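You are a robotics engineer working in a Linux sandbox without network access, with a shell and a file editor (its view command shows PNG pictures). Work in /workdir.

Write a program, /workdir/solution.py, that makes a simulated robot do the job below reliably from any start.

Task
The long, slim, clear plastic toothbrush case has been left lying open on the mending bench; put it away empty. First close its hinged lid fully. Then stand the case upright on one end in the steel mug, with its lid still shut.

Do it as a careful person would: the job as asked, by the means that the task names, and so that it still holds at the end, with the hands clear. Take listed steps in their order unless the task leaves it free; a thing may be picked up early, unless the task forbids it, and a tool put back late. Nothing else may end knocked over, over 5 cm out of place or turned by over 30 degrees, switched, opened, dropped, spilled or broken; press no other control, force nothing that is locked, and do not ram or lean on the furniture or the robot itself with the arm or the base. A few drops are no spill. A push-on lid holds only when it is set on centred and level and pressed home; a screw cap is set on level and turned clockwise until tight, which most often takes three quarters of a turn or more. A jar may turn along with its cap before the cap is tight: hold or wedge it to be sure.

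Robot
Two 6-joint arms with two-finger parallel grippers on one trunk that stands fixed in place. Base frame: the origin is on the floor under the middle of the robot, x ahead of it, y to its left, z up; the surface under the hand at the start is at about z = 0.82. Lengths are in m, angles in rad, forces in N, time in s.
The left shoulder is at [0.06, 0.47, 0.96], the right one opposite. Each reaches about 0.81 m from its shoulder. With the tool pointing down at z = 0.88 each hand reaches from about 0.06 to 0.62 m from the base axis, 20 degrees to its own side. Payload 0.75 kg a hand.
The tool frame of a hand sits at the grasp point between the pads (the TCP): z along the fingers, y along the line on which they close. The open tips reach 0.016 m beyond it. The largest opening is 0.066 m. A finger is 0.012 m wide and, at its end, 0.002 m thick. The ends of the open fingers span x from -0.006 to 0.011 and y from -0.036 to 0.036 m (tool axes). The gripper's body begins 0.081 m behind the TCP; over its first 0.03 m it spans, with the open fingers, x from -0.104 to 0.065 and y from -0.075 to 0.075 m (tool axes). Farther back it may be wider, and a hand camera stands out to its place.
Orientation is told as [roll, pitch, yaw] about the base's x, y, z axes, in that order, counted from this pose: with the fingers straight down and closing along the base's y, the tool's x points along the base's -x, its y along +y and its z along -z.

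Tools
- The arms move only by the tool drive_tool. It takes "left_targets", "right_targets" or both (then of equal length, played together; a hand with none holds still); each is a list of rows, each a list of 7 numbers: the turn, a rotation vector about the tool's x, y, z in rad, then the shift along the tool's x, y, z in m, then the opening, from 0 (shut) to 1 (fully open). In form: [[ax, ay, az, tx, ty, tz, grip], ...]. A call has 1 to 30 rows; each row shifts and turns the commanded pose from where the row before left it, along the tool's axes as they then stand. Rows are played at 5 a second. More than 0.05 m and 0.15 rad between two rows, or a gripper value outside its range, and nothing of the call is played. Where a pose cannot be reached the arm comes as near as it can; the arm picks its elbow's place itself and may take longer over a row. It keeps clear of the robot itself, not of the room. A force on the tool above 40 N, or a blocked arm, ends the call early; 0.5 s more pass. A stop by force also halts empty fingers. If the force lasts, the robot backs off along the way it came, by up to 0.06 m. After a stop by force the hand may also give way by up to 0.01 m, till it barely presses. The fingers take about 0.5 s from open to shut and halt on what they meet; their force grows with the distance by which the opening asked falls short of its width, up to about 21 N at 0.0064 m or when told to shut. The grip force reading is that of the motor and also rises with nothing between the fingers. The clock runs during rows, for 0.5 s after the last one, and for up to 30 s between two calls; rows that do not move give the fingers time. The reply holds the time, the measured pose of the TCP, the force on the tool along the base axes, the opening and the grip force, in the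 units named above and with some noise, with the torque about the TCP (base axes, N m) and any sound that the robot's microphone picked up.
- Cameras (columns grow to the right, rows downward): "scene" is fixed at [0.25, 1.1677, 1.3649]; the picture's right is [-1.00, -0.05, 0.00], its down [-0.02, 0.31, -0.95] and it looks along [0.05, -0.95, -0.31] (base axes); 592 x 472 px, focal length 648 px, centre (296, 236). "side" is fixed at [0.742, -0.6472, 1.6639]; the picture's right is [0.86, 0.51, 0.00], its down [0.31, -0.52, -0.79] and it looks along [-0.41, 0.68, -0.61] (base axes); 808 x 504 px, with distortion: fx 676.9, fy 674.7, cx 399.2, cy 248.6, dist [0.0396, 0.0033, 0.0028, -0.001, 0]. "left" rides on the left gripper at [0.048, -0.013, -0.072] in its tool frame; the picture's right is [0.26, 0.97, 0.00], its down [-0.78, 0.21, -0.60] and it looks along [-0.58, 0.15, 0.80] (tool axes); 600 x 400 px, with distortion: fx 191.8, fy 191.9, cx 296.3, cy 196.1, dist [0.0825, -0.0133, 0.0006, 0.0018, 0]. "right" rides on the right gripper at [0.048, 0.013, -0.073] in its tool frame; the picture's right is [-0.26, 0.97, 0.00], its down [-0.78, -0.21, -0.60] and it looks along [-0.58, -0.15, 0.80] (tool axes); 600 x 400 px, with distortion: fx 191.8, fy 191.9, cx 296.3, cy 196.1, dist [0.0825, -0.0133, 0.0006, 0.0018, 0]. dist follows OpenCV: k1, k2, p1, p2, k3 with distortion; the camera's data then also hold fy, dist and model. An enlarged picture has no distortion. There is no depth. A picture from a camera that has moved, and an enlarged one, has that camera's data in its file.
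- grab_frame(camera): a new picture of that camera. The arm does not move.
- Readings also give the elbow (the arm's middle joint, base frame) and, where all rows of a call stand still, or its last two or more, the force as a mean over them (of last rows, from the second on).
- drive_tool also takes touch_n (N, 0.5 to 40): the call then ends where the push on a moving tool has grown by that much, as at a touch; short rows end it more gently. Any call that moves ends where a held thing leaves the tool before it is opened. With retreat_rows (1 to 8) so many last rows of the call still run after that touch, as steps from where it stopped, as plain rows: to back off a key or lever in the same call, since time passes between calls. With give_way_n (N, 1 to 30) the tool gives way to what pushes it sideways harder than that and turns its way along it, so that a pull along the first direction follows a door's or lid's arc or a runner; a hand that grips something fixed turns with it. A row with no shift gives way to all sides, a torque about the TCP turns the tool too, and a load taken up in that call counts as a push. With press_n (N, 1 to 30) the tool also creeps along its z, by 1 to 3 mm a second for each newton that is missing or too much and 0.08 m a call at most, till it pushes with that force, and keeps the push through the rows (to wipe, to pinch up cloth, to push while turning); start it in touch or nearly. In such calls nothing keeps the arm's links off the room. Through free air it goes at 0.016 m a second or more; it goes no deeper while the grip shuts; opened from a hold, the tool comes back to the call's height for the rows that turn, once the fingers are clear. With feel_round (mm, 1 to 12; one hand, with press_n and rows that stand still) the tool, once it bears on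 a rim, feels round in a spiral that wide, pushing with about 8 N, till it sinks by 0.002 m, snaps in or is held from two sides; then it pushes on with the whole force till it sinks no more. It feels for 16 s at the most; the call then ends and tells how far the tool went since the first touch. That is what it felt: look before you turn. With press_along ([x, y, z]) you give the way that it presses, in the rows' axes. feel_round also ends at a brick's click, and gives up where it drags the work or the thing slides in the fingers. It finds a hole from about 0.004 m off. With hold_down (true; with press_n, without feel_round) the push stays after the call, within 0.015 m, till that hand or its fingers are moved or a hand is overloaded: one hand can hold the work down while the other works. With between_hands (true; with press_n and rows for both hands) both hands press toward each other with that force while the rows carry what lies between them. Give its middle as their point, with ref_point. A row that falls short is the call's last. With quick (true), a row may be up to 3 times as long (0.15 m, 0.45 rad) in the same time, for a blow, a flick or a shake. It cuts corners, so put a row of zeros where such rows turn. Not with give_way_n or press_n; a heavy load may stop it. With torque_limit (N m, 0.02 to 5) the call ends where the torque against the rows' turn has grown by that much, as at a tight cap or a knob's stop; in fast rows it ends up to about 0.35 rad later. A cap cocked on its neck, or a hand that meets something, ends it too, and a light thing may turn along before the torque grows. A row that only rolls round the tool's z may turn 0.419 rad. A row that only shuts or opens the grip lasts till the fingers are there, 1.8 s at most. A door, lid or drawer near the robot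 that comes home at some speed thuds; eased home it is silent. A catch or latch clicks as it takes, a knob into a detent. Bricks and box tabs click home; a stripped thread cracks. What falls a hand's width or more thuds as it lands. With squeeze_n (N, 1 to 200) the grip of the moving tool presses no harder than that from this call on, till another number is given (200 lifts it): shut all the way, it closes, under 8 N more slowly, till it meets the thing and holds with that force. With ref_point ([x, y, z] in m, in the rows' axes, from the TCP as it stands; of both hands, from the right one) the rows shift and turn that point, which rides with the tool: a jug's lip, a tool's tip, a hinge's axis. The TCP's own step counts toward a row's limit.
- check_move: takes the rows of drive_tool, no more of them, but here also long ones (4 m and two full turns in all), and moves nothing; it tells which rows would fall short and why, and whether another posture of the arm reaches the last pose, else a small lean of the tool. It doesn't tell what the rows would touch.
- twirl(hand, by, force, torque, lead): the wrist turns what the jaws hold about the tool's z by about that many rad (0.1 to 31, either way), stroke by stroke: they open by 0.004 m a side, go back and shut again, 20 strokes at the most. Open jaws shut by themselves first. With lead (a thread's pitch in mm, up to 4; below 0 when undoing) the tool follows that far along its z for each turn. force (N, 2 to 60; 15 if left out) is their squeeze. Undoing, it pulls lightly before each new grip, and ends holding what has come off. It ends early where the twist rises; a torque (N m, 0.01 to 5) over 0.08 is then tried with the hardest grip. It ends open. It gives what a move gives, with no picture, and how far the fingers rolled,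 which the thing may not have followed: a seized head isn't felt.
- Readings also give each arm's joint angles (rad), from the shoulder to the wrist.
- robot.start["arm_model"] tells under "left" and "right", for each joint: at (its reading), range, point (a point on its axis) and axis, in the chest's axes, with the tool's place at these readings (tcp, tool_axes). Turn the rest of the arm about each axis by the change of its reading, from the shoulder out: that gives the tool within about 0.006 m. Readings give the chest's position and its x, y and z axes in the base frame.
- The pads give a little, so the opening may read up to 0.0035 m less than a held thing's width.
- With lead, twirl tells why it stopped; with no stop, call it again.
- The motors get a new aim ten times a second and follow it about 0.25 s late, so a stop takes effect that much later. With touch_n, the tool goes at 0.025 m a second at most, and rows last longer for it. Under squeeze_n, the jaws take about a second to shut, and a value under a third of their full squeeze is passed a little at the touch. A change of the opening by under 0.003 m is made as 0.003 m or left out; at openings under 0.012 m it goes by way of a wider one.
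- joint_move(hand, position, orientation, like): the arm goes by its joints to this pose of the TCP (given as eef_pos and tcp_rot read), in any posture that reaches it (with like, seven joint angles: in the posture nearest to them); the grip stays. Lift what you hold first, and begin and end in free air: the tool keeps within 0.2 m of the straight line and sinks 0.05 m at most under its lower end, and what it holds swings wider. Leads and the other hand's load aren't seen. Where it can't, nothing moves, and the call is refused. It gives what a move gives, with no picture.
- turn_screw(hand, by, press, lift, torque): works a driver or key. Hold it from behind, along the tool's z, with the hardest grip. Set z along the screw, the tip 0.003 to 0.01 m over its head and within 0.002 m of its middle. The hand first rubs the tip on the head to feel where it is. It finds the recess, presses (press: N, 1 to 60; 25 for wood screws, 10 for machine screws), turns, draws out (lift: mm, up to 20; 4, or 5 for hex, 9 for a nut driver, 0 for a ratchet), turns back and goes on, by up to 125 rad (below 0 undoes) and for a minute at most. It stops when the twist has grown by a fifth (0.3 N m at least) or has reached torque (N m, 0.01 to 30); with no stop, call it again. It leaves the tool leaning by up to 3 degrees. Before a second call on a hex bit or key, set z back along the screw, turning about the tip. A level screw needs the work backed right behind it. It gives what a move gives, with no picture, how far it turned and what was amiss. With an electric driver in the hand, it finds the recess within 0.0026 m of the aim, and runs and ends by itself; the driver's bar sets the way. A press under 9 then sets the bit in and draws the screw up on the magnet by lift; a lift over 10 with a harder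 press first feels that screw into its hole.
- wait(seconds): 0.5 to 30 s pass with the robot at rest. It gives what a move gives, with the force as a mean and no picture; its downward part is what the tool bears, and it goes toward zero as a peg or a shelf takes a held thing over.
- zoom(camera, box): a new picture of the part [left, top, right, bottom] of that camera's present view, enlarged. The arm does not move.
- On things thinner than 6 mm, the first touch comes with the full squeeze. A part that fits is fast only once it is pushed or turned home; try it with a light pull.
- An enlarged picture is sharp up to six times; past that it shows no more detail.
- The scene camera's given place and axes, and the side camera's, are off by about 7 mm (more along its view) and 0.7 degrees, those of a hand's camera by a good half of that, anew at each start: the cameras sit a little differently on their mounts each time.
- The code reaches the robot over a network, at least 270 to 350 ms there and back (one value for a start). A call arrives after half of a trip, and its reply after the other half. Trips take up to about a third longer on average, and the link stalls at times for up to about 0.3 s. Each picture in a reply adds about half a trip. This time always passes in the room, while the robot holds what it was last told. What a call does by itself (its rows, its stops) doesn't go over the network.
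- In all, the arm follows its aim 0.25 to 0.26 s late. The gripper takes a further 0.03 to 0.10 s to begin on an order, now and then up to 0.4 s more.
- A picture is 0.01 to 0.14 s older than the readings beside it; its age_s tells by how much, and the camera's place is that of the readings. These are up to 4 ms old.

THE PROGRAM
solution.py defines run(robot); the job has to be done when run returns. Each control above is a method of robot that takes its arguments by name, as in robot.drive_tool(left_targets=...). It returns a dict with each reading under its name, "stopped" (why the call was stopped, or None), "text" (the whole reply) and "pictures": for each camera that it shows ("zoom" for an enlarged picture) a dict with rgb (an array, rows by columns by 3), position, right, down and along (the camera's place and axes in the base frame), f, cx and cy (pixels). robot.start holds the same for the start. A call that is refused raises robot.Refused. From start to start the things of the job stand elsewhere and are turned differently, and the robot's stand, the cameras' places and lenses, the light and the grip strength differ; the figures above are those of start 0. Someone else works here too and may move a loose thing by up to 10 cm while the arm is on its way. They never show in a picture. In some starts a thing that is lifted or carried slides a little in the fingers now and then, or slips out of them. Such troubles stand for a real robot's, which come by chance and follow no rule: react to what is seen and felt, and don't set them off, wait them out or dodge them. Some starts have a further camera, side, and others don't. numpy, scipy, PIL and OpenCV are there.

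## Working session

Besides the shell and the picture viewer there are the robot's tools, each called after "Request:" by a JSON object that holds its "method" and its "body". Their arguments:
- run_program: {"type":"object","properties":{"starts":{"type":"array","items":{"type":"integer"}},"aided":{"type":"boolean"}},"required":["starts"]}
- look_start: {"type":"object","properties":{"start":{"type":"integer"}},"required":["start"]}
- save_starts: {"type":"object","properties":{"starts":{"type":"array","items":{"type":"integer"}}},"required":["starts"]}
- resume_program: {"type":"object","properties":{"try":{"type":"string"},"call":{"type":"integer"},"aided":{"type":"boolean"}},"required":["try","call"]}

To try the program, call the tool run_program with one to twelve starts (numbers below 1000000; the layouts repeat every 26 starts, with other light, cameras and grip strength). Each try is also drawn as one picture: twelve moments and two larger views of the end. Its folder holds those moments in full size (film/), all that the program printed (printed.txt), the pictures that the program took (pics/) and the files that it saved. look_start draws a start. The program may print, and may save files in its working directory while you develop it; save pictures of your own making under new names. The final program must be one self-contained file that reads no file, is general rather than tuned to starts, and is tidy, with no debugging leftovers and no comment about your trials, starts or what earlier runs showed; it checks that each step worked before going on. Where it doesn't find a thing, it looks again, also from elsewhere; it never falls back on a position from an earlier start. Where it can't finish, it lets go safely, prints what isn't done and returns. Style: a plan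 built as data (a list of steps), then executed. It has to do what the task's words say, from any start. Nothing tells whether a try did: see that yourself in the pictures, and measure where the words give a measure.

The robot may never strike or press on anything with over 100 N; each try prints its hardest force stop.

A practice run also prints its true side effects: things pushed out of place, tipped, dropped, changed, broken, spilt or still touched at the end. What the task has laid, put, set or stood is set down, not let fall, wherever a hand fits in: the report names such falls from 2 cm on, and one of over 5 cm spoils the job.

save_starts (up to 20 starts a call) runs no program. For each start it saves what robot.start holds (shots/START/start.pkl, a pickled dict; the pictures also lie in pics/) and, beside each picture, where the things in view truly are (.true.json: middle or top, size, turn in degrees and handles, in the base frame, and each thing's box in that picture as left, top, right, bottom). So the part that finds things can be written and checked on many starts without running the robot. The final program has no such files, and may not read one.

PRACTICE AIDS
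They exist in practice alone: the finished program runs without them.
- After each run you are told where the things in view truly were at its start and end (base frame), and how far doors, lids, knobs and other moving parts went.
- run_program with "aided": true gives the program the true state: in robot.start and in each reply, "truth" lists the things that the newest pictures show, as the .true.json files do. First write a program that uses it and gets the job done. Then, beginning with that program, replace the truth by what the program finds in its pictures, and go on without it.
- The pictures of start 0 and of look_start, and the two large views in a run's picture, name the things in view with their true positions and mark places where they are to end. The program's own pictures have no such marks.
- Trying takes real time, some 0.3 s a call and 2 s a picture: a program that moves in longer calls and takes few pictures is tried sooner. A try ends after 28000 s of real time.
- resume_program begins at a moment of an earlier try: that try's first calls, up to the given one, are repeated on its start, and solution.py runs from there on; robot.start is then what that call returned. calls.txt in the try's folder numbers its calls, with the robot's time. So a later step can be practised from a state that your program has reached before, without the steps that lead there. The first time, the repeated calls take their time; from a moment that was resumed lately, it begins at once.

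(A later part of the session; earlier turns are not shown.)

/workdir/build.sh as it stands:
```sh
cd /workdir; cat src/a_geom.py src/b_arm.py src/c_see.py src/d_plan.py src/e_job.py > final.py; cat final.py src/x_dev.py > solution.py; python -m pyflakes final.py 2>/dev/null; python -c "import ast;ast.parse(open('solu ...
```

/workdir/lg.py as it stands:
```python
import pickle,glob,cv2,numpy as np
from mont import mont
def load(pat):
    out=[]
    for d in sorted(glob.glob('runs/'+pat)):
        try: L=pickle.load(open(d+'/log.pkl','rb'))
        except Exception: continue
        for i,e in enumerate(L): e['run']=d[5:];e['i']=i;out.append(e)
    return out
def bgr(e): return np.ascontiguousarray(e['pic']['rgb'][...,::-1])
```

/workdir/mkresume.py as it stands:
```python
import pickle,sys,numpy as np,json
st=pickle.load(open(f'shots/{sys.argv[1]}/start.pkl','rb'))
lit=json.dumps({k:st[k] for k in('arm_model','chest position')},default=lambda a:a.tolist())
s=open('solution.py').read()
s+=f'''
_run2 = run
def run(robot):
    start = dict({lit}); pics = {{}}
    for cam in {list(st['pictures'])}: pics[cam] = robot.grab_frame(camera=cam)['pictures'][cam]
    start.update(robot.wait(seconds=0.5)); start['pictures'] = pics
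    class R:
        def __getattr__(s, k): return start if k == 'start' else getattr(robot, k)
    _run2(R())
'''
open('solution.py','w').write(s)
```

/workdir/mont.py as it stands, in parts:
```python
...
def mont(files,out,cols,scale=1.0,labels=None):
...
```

Request:
{"method": "resume_program", "body": {"try": "021_start2729", "call": 82, "aided": true}}

```text
start 2729: the program crashed; ended at 159 s after 0 calls; force stops 0; side effects: none; picture: runs/024_start2729/film.png
truly, at the start (base frame, m): travel case lid middle [0.334, -0.295, 0.856], turned to 110.0 degrees (shut 0.0, open 110.0); toothbrush travel case middle [0.362, -0.312, 0.831], turned 59.0 degrees; steel mug middle [0.457, -0.128, 0.864], turned 35.0 degrees; stitch length dial middle [0.684, -0.225, 1.053], turned to 60.0 degrees (shut 0.0, open 180.0); thread spool middle [0.575, 0.42, 0.845], turned 90.0 degrees; thimble middle [0.563, -0.37, 0.831], turned 90.0 degrees; thread spool middle [0.575, 0.37, 0.845], turned 90.0 degrees; toothbrush middle [0.42, -0.57, 0.828], turned 90.0 degrees; cloth-wrapped button blank middle [0.585, 0.482, 0.828], turned 90.0 degrees; cloth-wrapped button blank middle [0.585, 0.518, 0.828], turned 90.0 degrees; press ram middle [0.655, 0.64, 0.95], slid to -0.0 (shut 0.0, open 0.058); brass button middle [0.59, -0.35, 0.824], turned 90.0 degrees; ultrasonic start button middle [0.582, -0.52, 0.873], slid to -0.0 (shut 0.0, open 0.003)
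truly, at the end (base frame, m): travel case lid middle [0.364, -0.314, 0.828], turned to 110.0 degrees (shut 0.0, open 110.0); toothbrush travel case middle [0.398, -0.334, 0.841], turned 60.0 degrees; steel mug middle [0.457, -0.128, 0.864], turned 35.0 degrees
truly, parts that move: travel case lid turns from 0 (shut) to 110 (open) degrees: 110 at the start, 109.9 to 110 on the way, 110 at the end; stitch length dial turns from 0 (shut) to 180 (open) degrees: 60 at the start, 60 to 60 on the way, 60 at the end; press ram slides from 0 (shut) to 58 (open) mm: -0 at the start, -0 to -0 on the way, -0 at the end; ultrasonic start button slides from 0 (shut) to 3 (open) mm: -0 at the start, -0 to -0 on the way, -0 at the end; sewing machine power switch slides from 0 (shut) to 14 (open) mm: 0 at the start, 0 to 0 on the way, 0 at the end; sewing hand wheel turns from 0 (shut) to 360 (open) degrees: -0 at the start, -0 to -0 on the way, -0 at the end
>", line 203, in _run_module_as_main
  File "<frozen runpy>", line 88, in _run_code
  File "solution.py", line 1490, in run
    start = dict({"arm_model": {"left": {"at": [0.0014, -0.33528, 0.0, 1.58371, -0.00052, 1.89979, 0.00157], "range": [[-3.05433, 3.05433], [-1.81514, 1.22173], [0.0, 0.0], [0.03491, 3.10669], [-3.05433, 3.05433], [-1.8326, 2.19911], [-3.05433, 3.05433]], "point": [[0.06, 0.47, -0.0481], [0.06, 0.47, 0.0], [0.06, 0.47, 0.0], [0.0175, 0.4701, 0.3029], [0.2072, 0.4698, 0.3662], [0.3021, 0.4697, 0.3979], [0.3014, 0.4697, 0.2932]], "axis": [[0.0, 0.0, -1.0], [0.0013, 1.0, 0.0], [0.0, 0.0, 0.0], [0.0013, 1.0, 0.0], [-0.9485, 0.0013, -0.3167], [0.0011, 1.0, 0.0005], [0.0067, -0.0006, 1.0]], "slides": [false, false, false, false, false, false, false], "tcp": [0.3008, 0.4698, 0.1982], "tool_axes": [[-1.0, -0.0013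, 0.0059], [-0.0013, 1.0, 0.0006], [-0.0059, 0.0006, -1.0]]}, "right": {"at": [0.50684, -0.16738, 0.0, 1.38632, 0.00017, 1.93068, 0.50248], "range": [[-3.05433, 3.05433], [-1.81514, 1.22173], [0.0, 0.0], [0.03491, 3.10669], [-3.05433, 3.05433], [-1.8326, 2.19911], [-3.05433, 3.05433]], "point": [[0.06, -0.47, -0.048], [0.06, -0.47, 0.0], [0.06, -0.47, 0.0], [0.0677, -0.4658, 0.3057], [0.2318, -0.3746, 0.3746], [0.3139, -0.3291, 0.4091], [0.3131, -0.3295, 0.3044]], "axis": [[0.0, 0.0, 1.0], [-0.4854, 0.8743, 0.0], [0.0, 0.0, 0.0], [-0.4854, 0.8743, 0.0], [0.8208, 0.4557, 0.3446], [-0.4854, 0.8743, 0.0002], [-0.0072, -0.0038, -1.0]], "slides": [false, false, false, false, false, false, false], "tcp": [0.3125, -0.3298, 0.2094], "tool_axes": [[-1.0, -0.0035, 0.0064], [-0.0036, 1.0, -0.0038], [-0.0064, -0.0038, -1.0]]}}, "chest position": [0.0, 0.0, 0.9601]}); pics = {}
                                                                                                                                                                                                                                                                                                                                                                                                                                                                                                                                                                                                                           ^^^^^
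NameError: name 'false' is not defined. Did you mean: 'False'?
```

```bash
cd /workdir && sed -i "s/default=lambda a:a.tolist())/default=lambda a:a.tolist()).replace('false','False')/" mkresume.py; sh build.sh; python mkresume.py 2729
```

```text
(no output)
```

Request:
{"method": "resume_program", "body": {"try": "021_start2729", "call": 82, "aided": true}}

```text
start 2729: the program ran to its end; ended at 1864 s after 581 calls; force stops 6, the hardest at 57 N; side effects: none; picture: runs/025_start2729/film.png
truly, at the start (base frame, m): travel case lid middle [0.334, -0.295, 0.856], turned to 110.0 degrees (shut 0.0, open 110.0); toothbrush travel case middle [0.362, -0.312, 0.831], turned 59.0 degrees; steel mug middle [0.457, -0.128, 0.864], turned 35.0 degrees; stitch length dial middle [0.684, -0.225, 1.053], turned to 60.0 degrees (shut 0.0, open 180.0); thread spool middle [0.575, 0.42, 0.845], turned 90.0 degrees; thimble middle [0.563, -0.37, 0.831], turned 90.0 degrees; thread spool middle [0.575, 0.37, 0.845], turned 90.0 degrees; toothbrush middle [0.42, -0.57, 0.828], turned 90.0 degrees; cloth-wrapped button blank middle [0.585, 0.482, 0.828], turned 90.0 degrees; cloth-wrapped button blank middle [0.585, 0.518, 0.828], turned 90.0 degrees; press ram middle [0.655, 0.64, 0.95], slid to -0.0 (shut 0.0, open 0.058); brass button middle [0.59, -0.35, 0.824], turned 90.0 degrees; ultrasonic start button middle [0.582, -0.52, 0.873], slid to -0.0 (shut 0.0, open 0.003)
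truly, at the end (base frame, m): travel case lid middle [0.361, -0.318, 0.824], turned to -0.0 degrees (shut 0.0, open 110.0); toothbrush travel case middle [0.361, -0.318, 0.844], turned 67.0 degrees; steel mug middle [0.457, -0.128, 0.864], turned 35.0 degrees; toothbrush middle [0.42, -0.57, 0.828], turned 90.0 degrees; thimble middle [0.563, -0.37, 0.831], turned 90.0 degrees; brass button middle [0.59, -0.35, 0.824], turned 90.0 degrees; ultrasonic start button middle [0.582, -0.52, 0.873], slid to -0.0 (shut 0.0, open 0.003); notions tray middle [0.595, -0.23, 0.83], turned -90.0 degrees; coat button middle [0.63, -0.325, 0.822], turned 90.0 degrees; ultrasonic bath middle [0.655, -0.47, 0.878], turned -90.0 degrees; sewing machine power switch middle [0.688, -0.218, 0.92], slid to 0.0 (shut 0.0, open 0.014); stitch length dial middle [0.684, -0.225, 1.053], turned to 60.0 degrees (shut 0.0, open 180.0); striped hem sample middle [0.603, -0.073, 0.821], its own corners [[0.57, -0.003, 0.822], [0.561, -0.132, 0.822], [0.634, -0.143, 0.821], [0.643, -0.013, 0.821]], 100% lying open
truly, parts that move: travel case lid turns from 0 (shut) to 110 (open) degrees: 110 at the start, -0 to 110 on the way, -0 at the end; stitch length dial turns from 0 (shut) to 180 (open) degrees: 60 at the start, 60 to 60 on the way, 60 at the end; press ram slides from 0 (shut) to 58 (open) mm: -0 at the start, -0 to -0 on the way, -0 at the end; ultrasonic start button slides from 0 (shut) to 3 (open) mm: -0 at the start, -0 to -0 on the way, -0 at the end; sewing machine power switch slides from 0 (shut) to 14 (open) mm: 0 at the start, 0 to 0 on the way, 0 at the end; button press lever turns from 0 (shut) to 75 (open) degrees: -0 at the start, -0 to -0 on the way, -0 at the end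; thread drawer slides from 0 (shut) to 415 (open) mm: 0 at the start, 0 to 0 on the way, 0 at the end; spinner crank turns from 0 (shut) to 360 (open) degrees: 0 at the start, 0 to 0 on the way, 0 at the end
fold: the fingers did not close on the case
locate: the case is not where it was
fold: the case is not where it was
locate: the case is not where it was
locate: the case is not where it was
locate: the case is not where it was
fold: the case is not where it was
fold: the case is not where it was
locate: the case is not where it was
fold: the case is not where it was
locate: the case is not where it was
survey: the case is nowhere to be seen
locate: the case is not where it was
locate: the case is not where it was
press: stopped in row 3 (right hand): the force on the tool passed its limit at 40 N (the readings are from after the stop); the commanded pose is now the measured one
take: stopped in row 2 (right hand): the force on the tool passed its limit at 40 N (the readings are from after the stop); the commanded pose is now the measured one
take: stopped in row 2 (right hand): the force on the tool passed its limit at 50 N (the readings are from after the stop); the commanded pose is now the measured one
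take: stopped in row 2 (right hand): the force on the tool passed its limit at 48 N (the readings are from after the stop); the commanded pose is now the measured one
take: stopped in row 2 (right hand): the force on the tool passed its limit at 49 N (the readings are from after the stop); the commanded pose is now the measured one
take: stopped in row 2 (right hand): the force on the tool passed its limit at 57 N (the readings are from after the stop); the commanded pose is now the measured one
Not done: take the case; see where the mug is now; turn the case upright; bring the case over the mug; lower the case into the mug; let go of the case; see that the case stands in the mug.
```

```bash
cd /workdir && cp final.py /tmp/final_wip.py && cut -c1-170 runs/025_start2729/trace.txt | sed -n 1,75p
```

```text
CALIBRATE
 #0 mounting_error [ 10.2756  -4.0412 -21.2824] 0.0s
 #1 mounting_error [-8.9449 -2.0781 11.9996] 0.0s
UNFOLD
   JUMP l [210 300 1140] -> [209 300 1140] time: 165.2
   166.3 l 1 [209 300 1140] lag [-0 -0 0] F [3 -2 7] w 0.0 | [398 -334 841] y60.0 t55 lid 110.0 mug [476 -115] 
   JUMP r [210 -300 1140] -> [209 -301 1143] time: 167.3
   168.3 r 1 [209 -301 1143] lag [-0 -0 -1] F [1 -1 5] w 0.0 | [398 -334 841] y60.0 t55 lid 110.0 mug [476 -115] 
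SURVEY
 #5 find_case 0.82 0.385 -0.315 z-7 y-120 op104 b11 r-15 p0 3.7s
 #5 find_case 0.91 0.378 -0.323 z-21 y-124 op91 b22 r-0 p0 2.5s
 #5 find_case -0.20 0.459 -0.648 z-19 y91 op123 b22 r-0 p-0 2.9s
 #5 find_case 0.82 0.350 -0.327 z-19 y-120 op107 b11 r-15 p0 4.1s
 #5 consensus 2.16 0.375 -0.323 z-21 y-124 op91 b22 r-0 p0 0.0s
 #5 find_mug 1.28 [ 0.483 -0.115  0.908] 0.1s
 #5 best_posture 0.370 -0.320 z+5 y-124 op110 b11 r-15 p0 10.0s
LOCATE
   196.4 r 9 [338 -367 944] lag [1 1 -3] F [1 1 7] w 0.0658 | [398 -334 841] y60.0 t55 lid 110.0 mug [476 -115] 
 #6 find_case 0.96 0.370 -0.312 z-15 y-124 op125 b11 r-14 p0 3.5s
FOLD
   202.9 r 8 [408 -336 898] lag [-0 2 2] F [-14 -3 -1] w 0.0658 | [398 -334 841] y60.0 t55 lid 110.0 mug [476 -115] 
 #7 track 0.95 0.365 -0.306 z-13 y-124 op114 b11 r-14 p-2
   205.2 r 3 [399 -328 870] lag [0 1 1] F [3 -1 6] w 0.0658 | [398 -334 841] y60.0 t55 lid 110.0 mug [476 -115] 
 #8 track 0.95 0.365 -0.307 z-11 y-124 op112 b11 r-14 p-2
   207.3 r 1 [397 -328 858] lag [-0 1 0] F [2 -0 6] w 0.0658 | [398 -334 841] y60.0 t55 lid 110.0 mug [476 -115] 
 #9 track 0.97 0.365 -0.307 z-11 y-124 op111 b11 r-15 p-2
   209.3 r 2 [395 -328 846] lag [-1 0 0] F [4 0 6] w 0.0658 | [398 -334 841] y60.0 t55 lid 110.0 mug [476 -115] 
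 #10 track 0.93 0.366 -0.306 z-10 y-124 op111 b11 r-15 p-2
   211.2 r 1 [398 -325 846] lag [1 2 0] F [-12 -5 0] w 0.0658 | [398 -334 841] y60.0 t55 lid 110.0 mug [476 -115] 
   212.6 r 1 [398 -324 847] lag [2 2 1] F [-13 -4 0] w 0.0153 | [391 -330 845] y59.0 t71 lid 29.0 mug [476 -115] 
SETBACK the fingers did not close on the case
   213.8 r 1 [399 -324 847] lag [2 3 1] F [-3 -3 3] w 0.0313 | [388 -328 840] y59.0 t79 lid 29.2 mug [476 -115] 
   215.4 r 4 [404 -332 914] lag [-0 -0 -1] F [-1 0 -8] w 0.0313 | [392 -331 893] y59.0 t78 lid 29.2 mug [476 -115] 
SURVEY
   218.5 r 11 [208 -298 1139] lag [-2 2 -1] F [5 6 7] w 0.0199 | [207 -287 1116] y34.0 t76 lid 29.2 mug [476 -115] 
 #14 find_case -0.61 0.640 0.099 z+11 y171 op111 b11 r-15 p-1 3.8s
 #14 find_case 0.40 0.371 -0.293 z-7 y22 op103 b11 r-15 p-0 4.9s
 #14 find_case -0.88 0.301 -0.300 z-16 y57 op108 b11 r-15 p-0 3.6s
 #14 find_case 0.27 0.591 -0.179 z-12 y-109 op87 b11 r-14 p1 4.9s
 #14 consensus 0.16 0.371 -0.293 z-7 y22 op103 b11 r-15 p-0 0.0s
 #14 find_mug 0.90 [ 0.483 -0.112  0.908] 0.2s
   239.9 l 6 [212 448 1139] lag [1 -2 -1] F [2 -2 8] w 0.0 | [205 -289 1114] y34.0 t76 lid 29.2 mug [476 -115] 
   242.4 l 6 [208 299 1139] lag [-2 -1 -1] F [-2 6 -8] w 0.0 | [205 -289 1114] y34.0 t76 lid 29.2 mug [476 -115] 
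 #15 find_case 0.00 0.304 -0.264 z-10 y-124 op111 b11 r-15 p0 2.2s
 #15 consensus 0.16 0.371 -0.293 z-7 y22 op103 b11 r-15 p-0 0.0s
 #15 find_mug 0.90 [ 0.483 -0.112  0.908] 0.2s
   246.8 r 6 [208 -448 1138] lag [-2 2 -2] F [4 2 8] w 0.0018 | [205 -429 1127] y5.0 t34 lid 106.3 mug [476 -115] 
   249.4 r 6 [207 -300 1140] lag [-3 0 -0] F [-2 -7 -8] w 0.0018 | [194 -283 1124] y35.0 t34 lid 106.3 mug [476 -115] 
 #16 find_case 0.02 0.408 -0.334 z-10 y-124 op129 b11 r-15 p0 2.8s
 #16 consensus 0.16 0.371 -0.293 z-7 y22 op103 b11 r-15 p-0 0.0s
 #16 find_mug 0.89 [ 0.483 -0.112  0.908] 0.2s
   254.6 l 7 [207 102 1139] lag [-3 2 -1] F [-0 13 -11] w 0.0 | [194 -281 1125] y35.0 t35 lid 106.3 mug [476 -115] 
   257.4 l 7 [208 299 1138] lag [-2 -1 -2] F [0 -6 8] w 0.0 | [194 -281 1126] y35.0 t35 lid 106.3 mug [476 -115] 
 #17 find_case 0.42 0.239 0.330 z-11 y92 op97 b11 r-15 p-0 3.8s
 #17 consensus 0.18 0.239 0.330 z-11 y92 op97 b11 r-15 p-0 0.0s
 #17 find_mug 1.58 [ 0.477 -0.118  0.908] 0.2s
   263.6 r 7 [208 -101 1141] lag [-2 -1 1] F [-2 -14 -11] w 0.0018 | [200 -81 1122] y5.0 t26 lid 106.3 mug [476 -115] 
   266.4 r 7 [210 -299 1138] lag [-0 1 -2] F [0 6 8] w 0.0018 | [196 -282 1122] y35.0 t35 lid 106.3 mug [476 -115] 
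 #18 find_case 0.49 0.217 -0.256 z-4 y-95 op103 b11 r-15 p-1 4.2s
 #18 consensus 0.24 0.217 -0.256 z-4 y-95 op103 b11 r-15 p-1 0.0s
 #18 find_mug 1.58 [ 0.477 -0.118  0.908] 0.3s
   273.7 l 10 [208 550 1141] lag [-2 0 1] F [-3 -4 -10] w 0.0 | [196 -284 1121] y35.0 t34 lid 106.3 mug [476 -115] 
   277.1 l 10 [210 303 1140] lag [-0 3 0] F [-2 6 -8] w 0.0 | [196 -284 1121] y35.0 t34 lid 106.3 mug [476 -115] 
 #19 find_case 0.20 0.213 0.764 z-11 y-120 op111 b11 r-15 p-0 3.7s
 #19 consensus 0.24 0.217 -0.256 z-4 y-95 op103 b11 r-15 p-1 0.0s
 #19 find_mug 1.58 [ 0.477 -0.118  0.908] 0.3s
   284.0 r 10 [209 -548 1142] lag [-1 2 1] F [-4 4 -10] w 0.0018 | [210 -533 1123] y-16.0 t23 lid 106.4 mug [476 -115] 
   287.3 r 10 [209 -300 1140] lag [-1 0 -0] F [-2 -6 -8] w 0.0018 | [196 -283 1120] y35.0 t35 lid 106.4 mug [476 -115] 
 #20 find_case 0.21 0.569 -0.291 z-6 y-103 op116 b11 r-15 p-0 4.7s
 #20 consensus 0.24 0.217 -0.256 z-4 y-95 op103 b11 r-15 p-1 0.0s
 #20 find_mug 1.40 [ 0.477 -0.118  0.908] 0.4s
   294.6 l 7 [208 250 1140] lag [-2 -0 -0] F [2 8 -8] w 0.0 | [196 -281 1121] y35.0 t36 lid 106.4 mug [476 -115] 
   297.3 l 7 [208 300 1138] lag [-2 0 -2] F [-0 -6 7] w 0.0 | [196 -281 1122] y35.0 t36 lid 106.4 mug [476 -115] 
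 #21 find_case 0.00 0.304 -0.264 z-10 y-124 op111 b11 r-15 p0 2.5s
 #21 consensus 0.24 0.217 -0.256 z-4 y-95 op103 b11 r-15 p-1 0.0s
```

```bash
cd /workdir && grep -nE "^(SETBACK|PRESS|TAKE|SWEEP|FOLD)" runs/025_start2729/trace.txt | cut -c1-90 | tr '\n' ';' | cut -c1-2500; echo; awk '/^PRESS/{f=1} f' runs/025_start2729/trace.txt | cut -c1-175 | head -60
```

```text
20:FOLD;31:SETBACK the fingers did not close on the case;86:SETBACK the case is not where it was;143:FOLD;146:SETBACK the case is not where it was;201:SETBACK the case is not where it was;256:SETBACK the case is not where it was;301:SETBACK the case is not where it was;358:FOLD;361:SETBACK the case is not where it was;418:FOLD;421:SETBACK the case is not where it was;476:SETBACK the case is not where it was;533:FOLD;536:SETBACK the case is not where it was;593:SETBACK the case is not where it was;644:SETBACK the case is nowhere to be seen;671:SETBACK the case is not where it was;701:SETBACK the case is not where it was;760:FOLD;782:SWEEP;792:PRESS;801:SETBACK stopped in row 3 (right hand): the force on the tool passed its limit at 40 N ;808:TAKE;819:SETBACK stopped in row 2 (right hand): the force on the tool passed its limit at 40 N ;826:TAKE;837:SETBACK stopped in row 2 (right hand): the force on the tool passed its limit at 50 N ;844:TAKE;855:SETBACK stopped in row 2 (right hand): the force on the tool passed its limit at 48 N ;862:TAKE;873:SETBACK stopped in row 2 (right hand): the force on the tool passed its limit at 49 N ;880:TAKE;891:SETBACK stopped in row 2 (right hand): the force on the tool passed its limit at 57 N ;

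PRESS
   1754.6 r 6 [342 -307 899] lag [-3 3 -1] F [2 1 6] w 0.066 | [349 -315 846] y68.0 t174 lid 6.2 mug [476 -115] 
 #199 track 0.99 0.351 -0.319 z-10 y-116 op3 b11 r3 p-1
   1756.9 r 3 [344 -313 871] lag [-0 3 -0] F [3 2 6] w 0.066 | [349 -315 846] y68.0 t174 lid 6.2 mug [476 -115] 
 #200 track 0.98 0.352 -0.317 z-10 y-116 op4 b11 r4 p-1
   1758.8 r 1 [346 -312 870] lag [1 2 -1] F [-9 -7 2] w 0.066 | [349 -315 846] y68.0 t174 lid 6.2 mug [476 -115] 
   1760.2 r 1 [348 -310 872] lag [2 4 2] F [-4 -3 8] w 0.013 | [357 -316 846] y67.0 t175 lid 5.2 mug [476 -115] 
   JUMP r [347 -309 870] -> [347 -309 870] time: 1762.6
   1762.6 r 4 [347 -309 870] lag [-0 0 -0] F [-4 -3 -3] w 0.0111 | [358 -317 844] y67.0 t180 lid -0.0 mug [476 -115] ['stops so far: 1, the hardest at 40 N']
SETBACK stopped in row 3 (right hand): the force on the tool passed its limit at 40 N (the readings are from after the stop); the commanded pose is now the measured one
   1764.0 r 1 [347 -309 870] lag [-1 1 -0] F [-3 -0 -2] w 0.027 | [361 -318 844] y67.0 t180 lid -0.0 mug [476 -115] ['stops so far: 1, the hardest at 40 N']
   1765.7 r 4 [340 -306 940] lag [-0 -0 0] F [1 0 -10] w 0.027 | [361 -318 844] y67.0 t180 lid -0.0 mug [476 -115] ['stops so far: 1, the hardest at 40 N']
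LOCATE
   1767.1 r 3 [327 -369 930] lag [1 1 -1] F [11 4 -0] w 0.066 | [361 -318 844] y67.0 t180 lid -0.0 mug [476 -115] ['stops so far: 1, the hardest at 40 N']
 #201 find_case 0.99 0.367 -0.316 z-16 y-116 op4 b11 r3 p-2 3.1s
RELAY
TAKE
   1772.3 r 4 [334 -381 902] lag [-0 1 -2] F [2 -1 7] w 0.066 | [361 -318 844] y67.0 t180 lid -0.0 mug [476 -115] ['stops so far: 1, the hardest at 40 N']
 #202 track 0.98 0.366 -0.306 z-14 y65 op0 b22 r2 p2
   1774.4 r 2 [334 -371 889] lag [-1 0 -1] F [2 -3 7] w 0.066 | [361 -318 844] y67.0 t180 lid -0.0 mug [476 -115] ['stops so far: 1, the hardest at 40 N']
 #203 track 0.98 0.366 -0.306 z-14 y65 op0 b22 r3 p2
   1776.9 r 3 [341 -358 861] lag [-0 -0 -2] F [-0 -2 6] w 0.066 | [361 -318 844] y67.0 t180 lid -0.0 mug [476 -115] ['stops so far: 1, the hardest at 40 N']
 #204 track 0.95 0.367 -0.305 z-14 y65 op0 b22 r3 p2
   1779.1 r 2 [348 -348 847] lag [2 1 0] F [-8 -3 5] w 0.066 | [361 -318 844] y67.0 t180 lid -0.0 mug [476 -115] ['stops so far: 1, the hardest at 40 N']
 #205 track 0.94 0.366 -0.304 z-12 y65 op0 b22 r5 p1
   JUMP r [350 -344 840] -> [350 -344 840] time: 1782.3
   1782.3 r 2 [350 -344 840] lag [0 -0 -0] F [-2 2 -1] w 0.066 | [361 -318 844] y67.0 t180 lid -0.0 mug [476 -115] ['stops so far: 2, the hardest at 40 N']
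SETBACK stopped in row 2 (right hand): the force on the tool passed its limit at 40 N (the readings are from after the stop); the commanded pose is now the measured one
   1783.4 r 1 [350 -344 840] lag [1 0 0] F [2 0 1] w 0.066 | [361 -318 844] y67.0 t180 lid -0.0 mug [476 -115] ['stops so far: 2, the hardest at 40 N']
   1785.0 r 4 [340 -367 903] lag [1 -1 -0] F [-0 1 -9] w 0.066 | [361 -318 844] y67.0 t180 lid -0.0 mug [476 -115] ['stops so far: 2, the hardest at 40 N']
LOCATE
   1786.7 r 4 [341 -358 930] lag [0 -1 -0] F [-10 -4 -3] w 0.066 | [361 -318 844] y67.0 t180 lid -0.0 mug [476 -115] ['stops so far: 2, the hardest at 40 N']
 #206 find_case 0.98 0.361 -0.323 z-14 y64 op0 b22 r2 p-0 3.3s
RELAY
TAKE
   1792.2 r 4 [329 -389 902] lag [-0 -1 -1] F [13 -0 -2] w 0.066 | [361 -318 844] y67.0 t180 lid -0.0 mug [476 -115] ['stops so far: 2, the hardest at 40 N']
 #207 track 0.98 0.367 -0.306 z-14 y65 op0 b22 r2 p2
   1794.3 r 2 [336 -374 890] lag [0 -2 1] F [-10 -2 2] w 0.066 | [361 -318 844] y67.0 t180 lid -0.0 mug [476 -115] ['stops so far: 2, the hardest at 40 N']
 #208 track 0.98 0.366 -0.306 z-14 y65 op0 b22 r3 p2
   1796.6 r 3 [342 -360 864] lag [1 -2 1] F [2 -2 6] w 0.066 | [361 -318 844] y67.0 t180 lid -0.0 mug [476 -115] ['stops so far: 2, the hardest at 40 N']
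 #209 track 0.94 0.366 -0.305 z-14 y65 op0 b22 r4 p2
   1798.7 r 2 [347 -350 848] lag [1 -2 1] F [-10 -4 3] w 0.066 | [361 -318 844] y67.0 t180 lid -0.0 mug [476 -115] ['stops so far: 2, the hardest at 40 N']
 #210 track 0.94 0.366 -0.304 z-11 y65 op0 b22 r5 p1
   JUMP r [350 -344 840] -> [350 -344 840] time: 1802.2
   1802.2 r 2 [350 -344 840] lag [-0 0 -0] F [-2 -1 2] w 0.066 | [361 -318 844] y67.0 t180 lid -0.0 mug [476 -115] ['stops so far: 3, the hardest at 50 N']
SETBACK stopped in row 2 (right hand): the force on the tool passed its limit at 50 N (the readings are from after the stop); the commanded pose is now the measured one
   1803.2 r 1 [350 -344 840] lag [-0 0 -0] F [-2 -1 1] w 0.066 | [361 -318 844] y67.0 t180 lid -0.0 mug [476 -115] ['stops so far: 3, the hardest at 50 N']
   1804.8 r 4 [340 -365 903] lag [0 2 -0] F [0 2 -10] w 0.066 | [361 -318 844] y67.0 t180 lid -0.0 mug [476 -115] ['stops so far: 3, the hardest at 50 N']
LOCATE
   1806.5 r 4 [344 -356 930] lag [2 1 0] F [-11 -4 -3] w 0.066 | [361 -318 844] y67.0 t180 lid -0.0 mug [476 -115] ['stops so far: 3, the hardest at 50 N']
 #211 find_case 0.99 0.360 -0.324 z-12 y64 op0 b22 r3 p-1 3.5s
RELAY
TAKE
   1812.2 r 4 [327 -389 904] lag [-1 1 1] F [12 1 -1] w 0.066 | [361 -318 844] y67.0 t180 lid -0.0 mug [476 -115] ['stops so far: 3, the hardest at 50 N']
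 #212 track 0.98 0.368 -0.306 z-14 y65 op0 b22 r2 p1
   1814.5 r 3 [338 -372 890] lag [1 -0 1] F [-9 -2 2] w 0.066 | [361 -318 844] y67.0 t180 lid -0.0 mug [476 -115] ['stops so far: 3, the hardest at 50 N']
 #213 track 0.98 0.365 -0.305 z-14 y65 op0 b22 r4 p2
   1816.6 r 3 [342 -359 864] lag [1 -1 1] F [1 -1 7] w 0.066 | [361 -318 844] y67.0 t180 lid -0.0 mug [476 -115] ['stops so far: 3, the hardest at 50 N']
 #214 track 0.94 0.366 -0.305 z-13 y65 op0 b22 r4 p2
   1818.8 r 2 [347 -348 849] lag [1 0 3] F [-10 -2 4] w 0.066 | [361 -318 844] y67.0 t180 lid -0.0 mug [476 -115] ['stops so far: 3, the hardest at 50 N']
```

```bash
cd /workdir && grep -E "\| \[" runs/025_start2729/trace.txt | awk '{ split($0,a,"|"); k=a[2]; split(k,b," "); z=b[3]; sub(/]/,"",z); key=(z>900?"air":"table") " " b[6] int(b[7]/15); if (key!=last) print substr($0,1,150); last=key }' | head -30
```

```text
   166.3 l 1 [209 300 1140] lag [-0 -0 0] F [3 -2 7] w 0.0 | [398 -334 841] y60.0 t55 lid 110.0 mug [476 -115] 
   212.6 r 1 [398 -324 847] lag [2 2 1] F [-13 -4 0] w 0.0153 | [391 -330 845] y59.0 t71 lid 29.0 mug [476 -115] 
   246.8 r 6 [208 -448 1138] lag [-2 2 -2] F [4 2 8] w 0.0018 | [205 -429 1127] y5.0 t34 lid 106.3 mug [476 -115] 
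   1721.8 r 1 [264 -206 842] lag [-1 3 -4] F [7 7 0] w 0.0243 | [234 -239 852] y44.0 t74 lid 96.9 mug [476 -115] 
   1732.6 r 12 [397 -287 854] lag [4 1 3] F [5 0 10] w 0.0237 | [372 -330 853] y67.0 t150 lid 30.3 mug [476 -115] 
   1734.2 r 1 [397 -287 854] lag [4 1 3] F [1 2 -1] w 0.0367 | [372 -329 852] y67.0 t150 lid 29.8 mug [476 -115] 
   1748.0 r 9 [374 -309 870] lag [10 1 13] F [2 -5 10] w 0.0 | [356 -315 846] y69.0 t175 lid 5.3 mug [476 -115] 
```

```bash
cd /workdir && grep mounting runs/022_start2729/trace.txt; python - <<'E'
s=open('mkresume.py').read()
s=s.replace("    for cam in {list(st['pictures'])}: pics","    robot.drive_tool(left_targets=[[0,0,0,0,0,0,1]]*4, right_targets=[[0,0,0,0,0,0,1]]*4)\n    for cam in {list(st['pictures'])}: pics")
open('mkresume.py','w').write(s)
E
sh build.sh; python mkresume.py 2729; tail -9 solution.py | cut -c1-150
```

```text
 #0 mounting_error [ 2.5324 -0.8892 -5.3867] 0.1s
 #1 mounting_error [-3.6789 -0.0359 -4.2183] 0.1s
_run2 = run
def run(robot):
    start = dict({"arm_model": {"left": {"at": [0.0014, -0.33528, 0.0, 1.58371, -0.00052, 1.89979, 0.00157], "range": [[-3.05433, 3.05433], [-1.81514,
    robot.drive_tool(left_targets=[[0,0,0,0,0,0,1]]*4, right_targets=[[0,0,0,0,0,0,1]]*4)
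    for cam in ['scene', 'right', 'left', 'side']: pics[cam] = robot.grab_frame(camera=cam)['pictures'][cam]
    start.update(robot.wait(seconds=0.5)); start['pictures'] = pics
    class R:
        def __getattr__(s, k): return start if k == 'start' else getattr(robot, k)
    _run2(R())
```

Request:
{"method": "resume_program", "body": {"try": "021_start2729", "call": 82, "aided": true}}

```text
start 2729: the program ran to its end; ended at 1132 s after 344 calls; force stops 0; side effects: brush case on the floor; travel toothbrush was pushed out of place; picture: runs/026_start2729/film.png
truly, at the start (base frame, m): travel case lid middle [0.334, -0.295, 0.856], turned to 110.0 degrees (shut 0.0, open 110.0); toothbrush travel case middle [0.362, -0.312, 0.831], turned 59.0 degrees; steel mug middle [0.457, -0.128, 0.864], turned 35.0 degrees; stitch length dial middle [0.684, -0.225, 1.053], turned to 60.0 degrees (shut 0.0, open 180.0); thread spool middle [0.575, 0.42, 0.845], turned 90.0 degrees; thimble middle [0.563, -0.37, 0.831], turned 90.0 degrees; thread spool middle [0.575, 0.37, 0.845], turned 90.0 degrees; toothbrush middle [0.42, -0.57, 0.828], turned 90.0 degrees; cloth-wrapped button blank middle [0.585, 0.482, 0.828], turned 90.0 degrees; cloth-wrapped button blank middle [0.585, 0.518, 0.828], turned 90.0 degrees; press ram middle [0.655, 0.64, 0.95], slid to -0.0 (shut 0.0, open 0.058); brass button middle [0.59, -0.35, 0.824], turned 90.0 degrees; ultrasonic start button middle [0.582, -0.52, 0.873], slid to -0.0 (shut 0.0, open 0.003)
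truly, at the end (base frame, m): steel mug middle [0.457, -0.128, 0.864], turned 35.0 degrees; water jug middle [0.624, -0.664, 0.885], turned -106.0 degrees; ultrasonic start button middle [0.582, -0.52, 0.873], slid to -0.0 (shut 0.0, open 0.003); toothbrush middle [0.472, -0.597, 0.828], turned 58.0 degrees; ultrasonic bath middle [0.655, -0.47, 0.878], turned -90.0 degrees; kitchen scale tare button middle [0.627, -0.827, 0.839], slid to -0.0 (shut 0.0, open 0.002); kitchen scale middle [0.711, -0.769, 0.829], turned -88.0 degrees; thimble middle [0.563, -0.37, 0.831], turned 90.0 degrees; brass button middle [0.59, -0.35, 0.824], turned 90.0 degrees; coat button middle [0.63, -0.325, 0.822], turned 90.0 degrees; sewing hand wheel middle [0.765, -0.299, 1.035], turned to -0.0 degrees (shut 0.0, open 360.0); lint roller middle [0.9, -0.52, 0.846], turned -85.0 degrees; stitch length dial middle [0.684, -0.225, 1.053], turned to 60.0 degrees (shut 0.0, open 180.0); notions tray middle [0.595, -0.23, 0.83], turned -90.0 degrees; sewing machine power switch middle [0.688, -0.218, 0.92], slid to 0.0 (shut 0.0, open 0.014)
truly, parts that move: travel case lid turns from 0 (shut) to 110 (open) degrees: 110 at the start, 69.4 to 110 on the way, 69.4 at the end; stitch length dial turns from 0 (shut) to 180 (open) degrees: 60 at the start, 60 to 60 on the way, 60 at the end; press ram slides from 0 (shut) to 58 (open) mm: -0 at the start, -0 to -0 on the way, -0 at the end; ultrasonic start button slides from 0 (shut) to 3 (open) mm: -0 at the start, -0 to -0 on the way, -0 at the end; sewing machine power switch slides from 0 (shut) to 14 (open) mm: 0 at the start, 0 to 0 on the way, 0 at the end; kitchen scale tare button slides from 0 (shut) to 2 (open) mm: -0 at the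 start, -0 to -0 on the way, -0 at the end; spare drawer slides from 0 (shut) to 415 (open) mm: 0 at the start, 0 to 0 on the way, 0 at the end; sewing hand wheel turns from 0 (shut) to 360 (open) degrees: -0 at the start, -0 to -0 on the way, -0 at the end
fold: the fingers did not close on the case
press: the case is not where it was
press: the case is not where it was
press: the case is not where it was
press: the case is not where it was
press: the case is not where it was
press: the case is not where it was
press: the case is not where it was
press: the case is not where it was
press: the case is not where it was
press: the case is not where it was
locate: the case is not where it was
survey: stopped in row 3 (right hand): the held thing left the tool; the commanded pose is now the measured one
press: no arm can reach the lid
locate: the case is not where it was
press: no arm can reach the lid
locate: the case is not where it was
locate: the case is not where it was
press: no arm can reach the lid
locate: the case is not where it was
Not done: look the case over; fold the lid forward; lay the lid down; press the lid home; bring the case within reach of the mug; take the case; see where the mug is now; turn the case upright; bring the case over the mug; lower the case into the mug; let go of the case; see that the case stands in the mug.
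```

```bash
cd /workdir && cut -c1-150 runs/026_start2729/trace.txt | sed -n 1,62p
```

```text
CALIBRATE
 #0 mounting_error [ 3.0171 -1.219  -5.5741] 0.1s
 #1 mounting_error [-5.5056 -3.1436  5.5809] 0.1s
UNFOLD
   JUMP l [210 300 1140] -> [209 300 1140] time: 167.4
   168.9 l 1 [209 299 1140] lag [-0 -1 -0] F [-1 -1 -2] w 0.0 | [398 -334 841] y60.0 t55 lid 110.0 mug [476 -115] 
   JUMP r [210 -300 1140] -> [209 -301 1143] time: 170.0
   171.0 r 1 [209 -301 1143] lag [0 0 -1] F [-3 -0 5] w 0.0 | [398 -334 841] y60.0 t55 lid 110.0 mug [476 -115] 
SURVEY
 #5 find_case 0.82 0.385 -0.316 z-7 y-120 op104 b11 r-15 p1 3.8s
 #5 find_case 0.92 0.374 -0.328 z-18 y-124 op91 b22 r-0 p0 2.6s
 #5 find_case 0.24 0.406 -0.493 z-13 y118 op120 b22 r-0 p0 3.2s
 #5 find_case 0.82 0.350 -0.328 z-20 y-120 op108 b11 r-15 p-0 4.4s
 #5 consensus 2.19 0.373 -0.325 z-18 y-124 op91 b22 r-0 p0 0.0s
 #5 find_mug 1.81 [ 0.48  -0.121  0.908] 0.2s
 #5 best_posture 0.368 -0.322 z+5 y-124 op110 b11 r-15 p0 10.5s
LOCATE
   200.3 r 9 [336 -374 948] lag [1 -3 1] F [0 -0 6] w 0.0658 | [398 -334 841] y60.0 t55 lid 110.0 mug [476 -115] 
 #6 find_case 0.98 0.368 -0.316 z-10 y-124 op106 b11 r-16 p0 3.4s
FOLD
   206.3 r 5 [405 -342 900] lag [-1 -0 -1] F [-12 -5 -1] w 0.0658 | [398 -334 841] y60.0 t55 lid 110.0 mug [476 -115] 
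 #7 track 0.96 0.364 -0.312 z-5 y-124 op110 b11 r-16 p-2
   208.6 r 3 [398 -336 877] lag [-1 -0 -0] F [2 0 6] w 0.0658 | [398 -334 841] y60.0 t55 lid 110.0 mug [476 -115] 
 #8 track 0.98 0.364 -0.313 z-4 y-124 op109 b11 r-16 p-2
   210.8 r 2 [396 -334 864] lag [-0 1 -1] F [-1 -1 4] w 0.0658 | [398 -334 841] y60.0 t55 lid 110.0 mug [476 -115] 
 #9 track 0.98 0.365 -0.312 z-4 y-124 op110 b11 r-16 p-2
   212.9 r 2 [396 -332 851] lag [0 -0 -1] F [3 0 6] w 0.0658 | [398 -334 841] y60.0 t55 lid 110.0 mug [476 -115] 
 #10 track 0.98 0.365 -0.311 z-4 y-124 op110 b11 r-16 p-2
   214.8 r 1 [395 -332 850] lag [-1 0 -2] F [-5 -2 2] w 0.0658 | [398 -334 841] y60.0 t55 lid 110.0 mug [476 -115] 
   216.2 r 1 [395 -331 850] lag [-1 0 -2] F [-3 -2 3] w 0.0162 | [387 -327 841] y60.0 t56 lid 110.0 mug [476 -115] 
SETBACK the fingers did not close on the case
   217.4 r 1 [395 -331 850] lag [-0 1 -2] F [-4 -1 2] w 0.0323 | [387 -328 841] y60.0 t55 lid 110.0 mug [476 -115] 
   219.1 r 4 [405 -338 921] lag [2 -2 -0] F [-0 -1 -8] w 0.0323 | [387 -328 841] y60.0 t55 lid 110.0 mug [476 -115] 
SURVEY
   222.1 r 11 [210 -300 1138] lag [0 0 -2] F [6 5 6] w 0.0 | [387 -328 841] y60.0 t55 lid 110.0 mug [476 -115] 
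 #14 find_case 0.98 0.372 -0.309 z-6 y-121 op103 b11 r-15 p0 2.4s
 #14 find_case 1.00 0.359 -0.315 z-9 y-123 op123 b11 r-16 p1 2.7s
 #14 find_case 0.95 0.345 -0.332 z+25 y-119 op101 b11 r-16 p-2 2.2s
 #14 find_case 0.99 0.340 -0.320 z-18 y-120 op106 b11 r-16 p0 2.8s
 #14 consensus 3.85 0.353 -0.317 z-9 y-123 op123 b11 r-16 p1 0.0s
 #14 find_mug 1.86 [ 0.48  -0.124  0.908] 0.1s
 #14 best_posture 0.354 -0.318 z+0 y-123 op110 b11 r-16 p-2 12.7s
LOCATE
   249.6 r 9 [320 -366 942] lag [-2 1 1] F [-1 1 6] w 0.066 | [387 -328 841] y60.0 t55 lid 110.0 mug [476 -115] 
 #15 find_case 0.97 0.358 -0.310 z-11 y-124 op104 b11 r-17 p0 3.0s
FOLD
   261.5 r 31 [392 -346 905] lag [2 -0 4] F [2 -1 6] w 0.066 | [387 -328 841] y60.0 t55 lid 110.0 mug [476 -115] 
 #16 track 0.95 0.344 -0.305 z-6 y-124 op109 b11 r-18 p-0
   263.6 r 2 [377 -341 906] lag [1 -0 1] F [13 2 -3] w 0.066 | [387 -328 841] y60.0 t55 lid 110.0 mug [476 -115] 
 #17 track 0.99 0.344 -0.305 z-5 y-124 op109 b11 r-18 p-0
   265.8 r 3 [375 -334 880] lag [0 1 2] F [2 0 6] w 0.066 | [387 -328 841] y60.0 t55 lid 110.0 mug [476 -115] 
 #18 track 0.99 0.345 -0.305 z-4 y-124 op109 b11 r-18 p-1
   267.8 r 2 [376 -330 867] lag [0 1 1] F [2 0 6] w 0.066 | [387 -328 841] y60.0 t55 lid 110.0 mug [476 -115] 
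 #19 track 0.98 0.346 -0.304 z-4 y-124 op109 b11 r-18 p-1
   269.8 r 2 [374 -326 852] lag [-1 1 -1] F [4 -0 6] w 0.066 | [387 -328 841] y60.0 t55 lid 110.0 mug [476 -115] 
 #20 track 0.93 0.347 -0.304 z-3 y-123 op107 b11 r-17 p-1
   271.7 r 1 [377 -325 854] lag [0 2 -1] F [-9 -4 1] w 0.066 | [387 -328 841] y60.0 t55 lid 110.0 mug [476 -115] 
   273.2 r 1 [377 -325 854] lag [1 2 -0] F [-11 -4 0] w 0.018 | [370 -318 841] y62.0 t55 lid 110.0 mug [476 -115] 
   276.2 r 11 [487 -466 877] lag [-0 0 -0] F [-16 3 0] w 0.0184 | [477 -464 860] y103.0 t61 lid 110.0 mug [476 -115] 
   277.7 r 3 [487 -467 867] lag [1 -1 2] F [0 0 7] w 0.0181 | [478 -467 852] y105.0 t59 lid 110.0 mug [476 -115] 
   279.2 r 3 [489 -466 857] lag [2 -1 4] F [2 0 8] w 0.0169 | [479 -468 844] y106.0 t52 lid 110.0 mug [476 -115] 
   280.4 r 2 [489 -466 851] lag [2 -1 5] F [6 -1 13] w 0.0145 | [477 -468 843] y106.0 t41 lid 109.2 mug [476 -115] 
```

```bash
cd /workdir && cut -c1-150 runs/026_start2729/trace.txt | sed -n 63,112p; cat > pics.py <<'E'
from tv import *
L=load(sys.argv[1]); idx=[int(i) for i in sys.argv[2].split(',')]
mont([bgr(L[i]) for i in idx],'v/a.png',4,0.75,['%d %s'%(i,L[i]['tag']) for i in idx])
E
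python pics.py 026_start2729 10,20,21,22,23,24,25,26
```

```text
   283.7 r 12 [447 -473 869] lag [11 3 17] F [5 3 23] w 0.0144 | [445 -477 852] y104.0 t100 lid 79.4 mug [476 -115] 
   285.0 r 1 [442 -475 860] lag [6 1 7] F [3 -1 11] w 0.0362 | [449 -476 847] y104.0 t77 lid 85.1 mug [476 -115] 
   286.6 r 4 [412 -480 876] lag [0 1 -2] F [10 -4 -9] w 0.0375 | [418 -482 862] y104.0 t74 lid 85.0 mug [476 -115] 
   288.3 r 4 [423 -477 912] lag [0 1 -1] F [-10 1 -2] w 0.066 | [416 -481 891] y104.0 t55 lid 85.0 mug [476 -115] 
 #21 track 0.63 0.423 -0.508 z+3 y-79 op45 b11 r1 p6
SWEEP
   290.7 r 4 [412 -513 929] lag [1 1 3] F [-9 5 -2] w 0.066 | [405 -517 908] y104.0 t56 lid 85.0 mug [476 -115] 
 #22 track 0.69 0.421 -0.475 z+7 y-79 op2 b11 r6 p2
   293.0 r 3 [408 -479 930] lag [-1 1 -1] F [13 -5 -1] w 0.066 | [400 -483 909] y103.0 t55 lid 85.0 mug [476 -115] 
 #23 track 0.70 0.419 -0.455 z+8 y-80 op1 b11 r2 p1
   295.3 r 2 [407 -460 931] lag [0 1 -1] F [11 -3 -1] w 0.066 | [399 -463 910] y102.0 t55 lid 85.1 mug [476 -115] 
 #24 track 0.64 0.421 -0.463 z+13 y-82 op3 b11 r5 p1
   297.3 r 2 [409 -468 937] lag [-0 -0 1] F [0 1 -10] w 0.066 | [401 -470 916] y101.0 t55 lid 85.1 mug [476 -115] 
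   298.7 r 1 [409 -468 937] lag [0 -1 1] F [2 1 -4] w 0.034 | [415 -468 925] y101.0 t55 lid 85.1 mug [476 -115] 
   300.7 r 6 [406 -466 897] lag [1 2 2] F [-10 1 2] w 0.034 | [414 -468 885] y101.0 t74 lid 85.1 mug [476 -115] 
   303.4 r 9 [404 -468 884] lag [0 1 -0] F [-11 2 1] w 0.034 | [409 -468 871] y100.0 t55 lid 85.1 mug [476 -115] 
   305.6 r 7 [408 -467 924] lag [-0 1 0] F [-12 1 1] w 0.0327 | [409 -465 908] y100.0 t30 lid 89.4 mug [476 -115] 
   306.9 r 1 [408 -467 924] lag [-0 1 0] F [-12 2 -2] w 0.0657 | [394 -468 906] y100.0 t34 lid 89.4 mug [476 -115] 
 #25 track 0.62 0.397 -0.489 z+12 y-84 op3 b11 r4 p-2
PRESS
   309.0 r 2 [390 -488 923] lag [0 2 -0] F [14 -2 -0] w 0.0657 | [375 -491 906] y96.0 t34 lid 89.4 mug [476 -115] 
 #26 track 0.61 0.378 -0.516 z+5 y-87 op1 b11 r2 p-3
   311.4 r 3 [370 -515 915] lag [-1 2 -1] F [13 -1 -0] w 0.0657 | [355 -517 898] y93.0 t33 lid 89.4 mug [476 -115] 
 #27 track 0.60 0.355 -0.552 z-1 y-90 op1 b11 r2 p-4
   313.9 r 4 [348 -549 909] lag [-1 2 -1] F [12 -3 -1] w 0.0657 | [333 -551 891] y90.0 t34 lid 89.4 mug [476 -115] 
 #28 track 0.62 0.333 -0.577 z-10 y-93 op1 b11 r2 p-3
   316.5 r 5 [324 -577 869] lag [-1 -1 -2] F [3 0 7] w 0.0657 | [309 -579 852] y86.0 t34 lid 89.4 mug [476 -115] 
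 #29 track 0.70 0.308 -0.592 z-10 y-96 op1 b11 r2 p-0
   318.7 r 3 [301 -592 868] lag [0 -1 -3] F [12 -6 -4] w 0.0657 | [286 -593 850] y83.0 t34 lid 89.4 mug [476 -115] 
 #30 track 0.60 0.285 -0.596 z-12 y-100 op0 b11 r2 p-0
   320.7 r 2 [277 -595 866] lag [-1 -0 -3] F [11 -4 -3] w 0.0657 | [262 -596 849] y80.0 t34 lid 89.5 mug [476 -115] 
 #31 track 0.49 0.270 -0.630 z-13 y-91 op1 b11 r2 p-0
SETBACK the case is not where it was
   322.6 r 1 [276 -595 866] lag [-2 0 -3] F [9 -6 -3] w 0.0657 | [261 -595 849] y80.0 t34 lid 89.5 mug [476 -115] 
   324.3 r 4 [270 -595 938] lag [-1 -1 -0] F [1 -0 -9] w 0.0657 | [256 -595 921] y80.0 t34 lid 89.5 mug [476 -115] 
LOCATE
   325.7 r 3 [297 -539 930] lag [2 -0 0] F [-10 1 -4] w 0.0657 | [279 -539 914] y81.0 t29 lid 89.5 mug [476 -115] 
 #32 find_case 0.52 0.275 -0.580 z-6 y-93 op3 b11 r-2 p-0 5.6s
   332.9 r 1 [280 -522 930] lag [1 -0 -0] F [12 -1 -1] w 0.0657 | [262 -524 914] y87.0 t29 lid 89.5 mug [476 -115] 
 #33 find_case 0.52 0.269 -0.628 z-10 y-94 op0 b11 r2 p-0 5.6s
   341.6 r 8 [226 -587 928] lag [-0 1 -1] F [9 -4 2] w 0.0657 | [218 -604 914] y137.0 t30 lid 90.1 mug [476 -115] 
 #34 find_case 0.53 0.327 -0.740 z-21 y-48 op7 b11 r-0 p-0 5.2s
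   349.8 r 9 [335 -681 929] lag [1 1 -0] F [-11 5 -4] w 0.0657 | [317 -684 914] y83.0 t29 lid 90.1 mug [476 -115] 
 #35 find_case 0.58 0.294 -0.752 z-4 y-102 op5 b11 r-1 p-1 5.8s
PRESS
   357.6 r 3 [298 -712 905] lag [3 -1 -2] F [9 -10 -1] w 0.0657 | [282 -714 887] y78.0 t34 lid 90.2 mug [476 -115] 
 #36 track 0.51 0.274 -0.794 z-1 y-94 op4 b11 r0 p-0
   360.2 r 5 [270 -753 910] lag [1 1 0] F [-6 10 -1] w 0.0657 | [254 -757 891] y86.0 t34 lid 90.2 mug [476 -115] 
 #37 track 0.45 0.263 -0.790 z-8 y-89 op1 b11 r2 p0
SETBACK the case is not where it was
```

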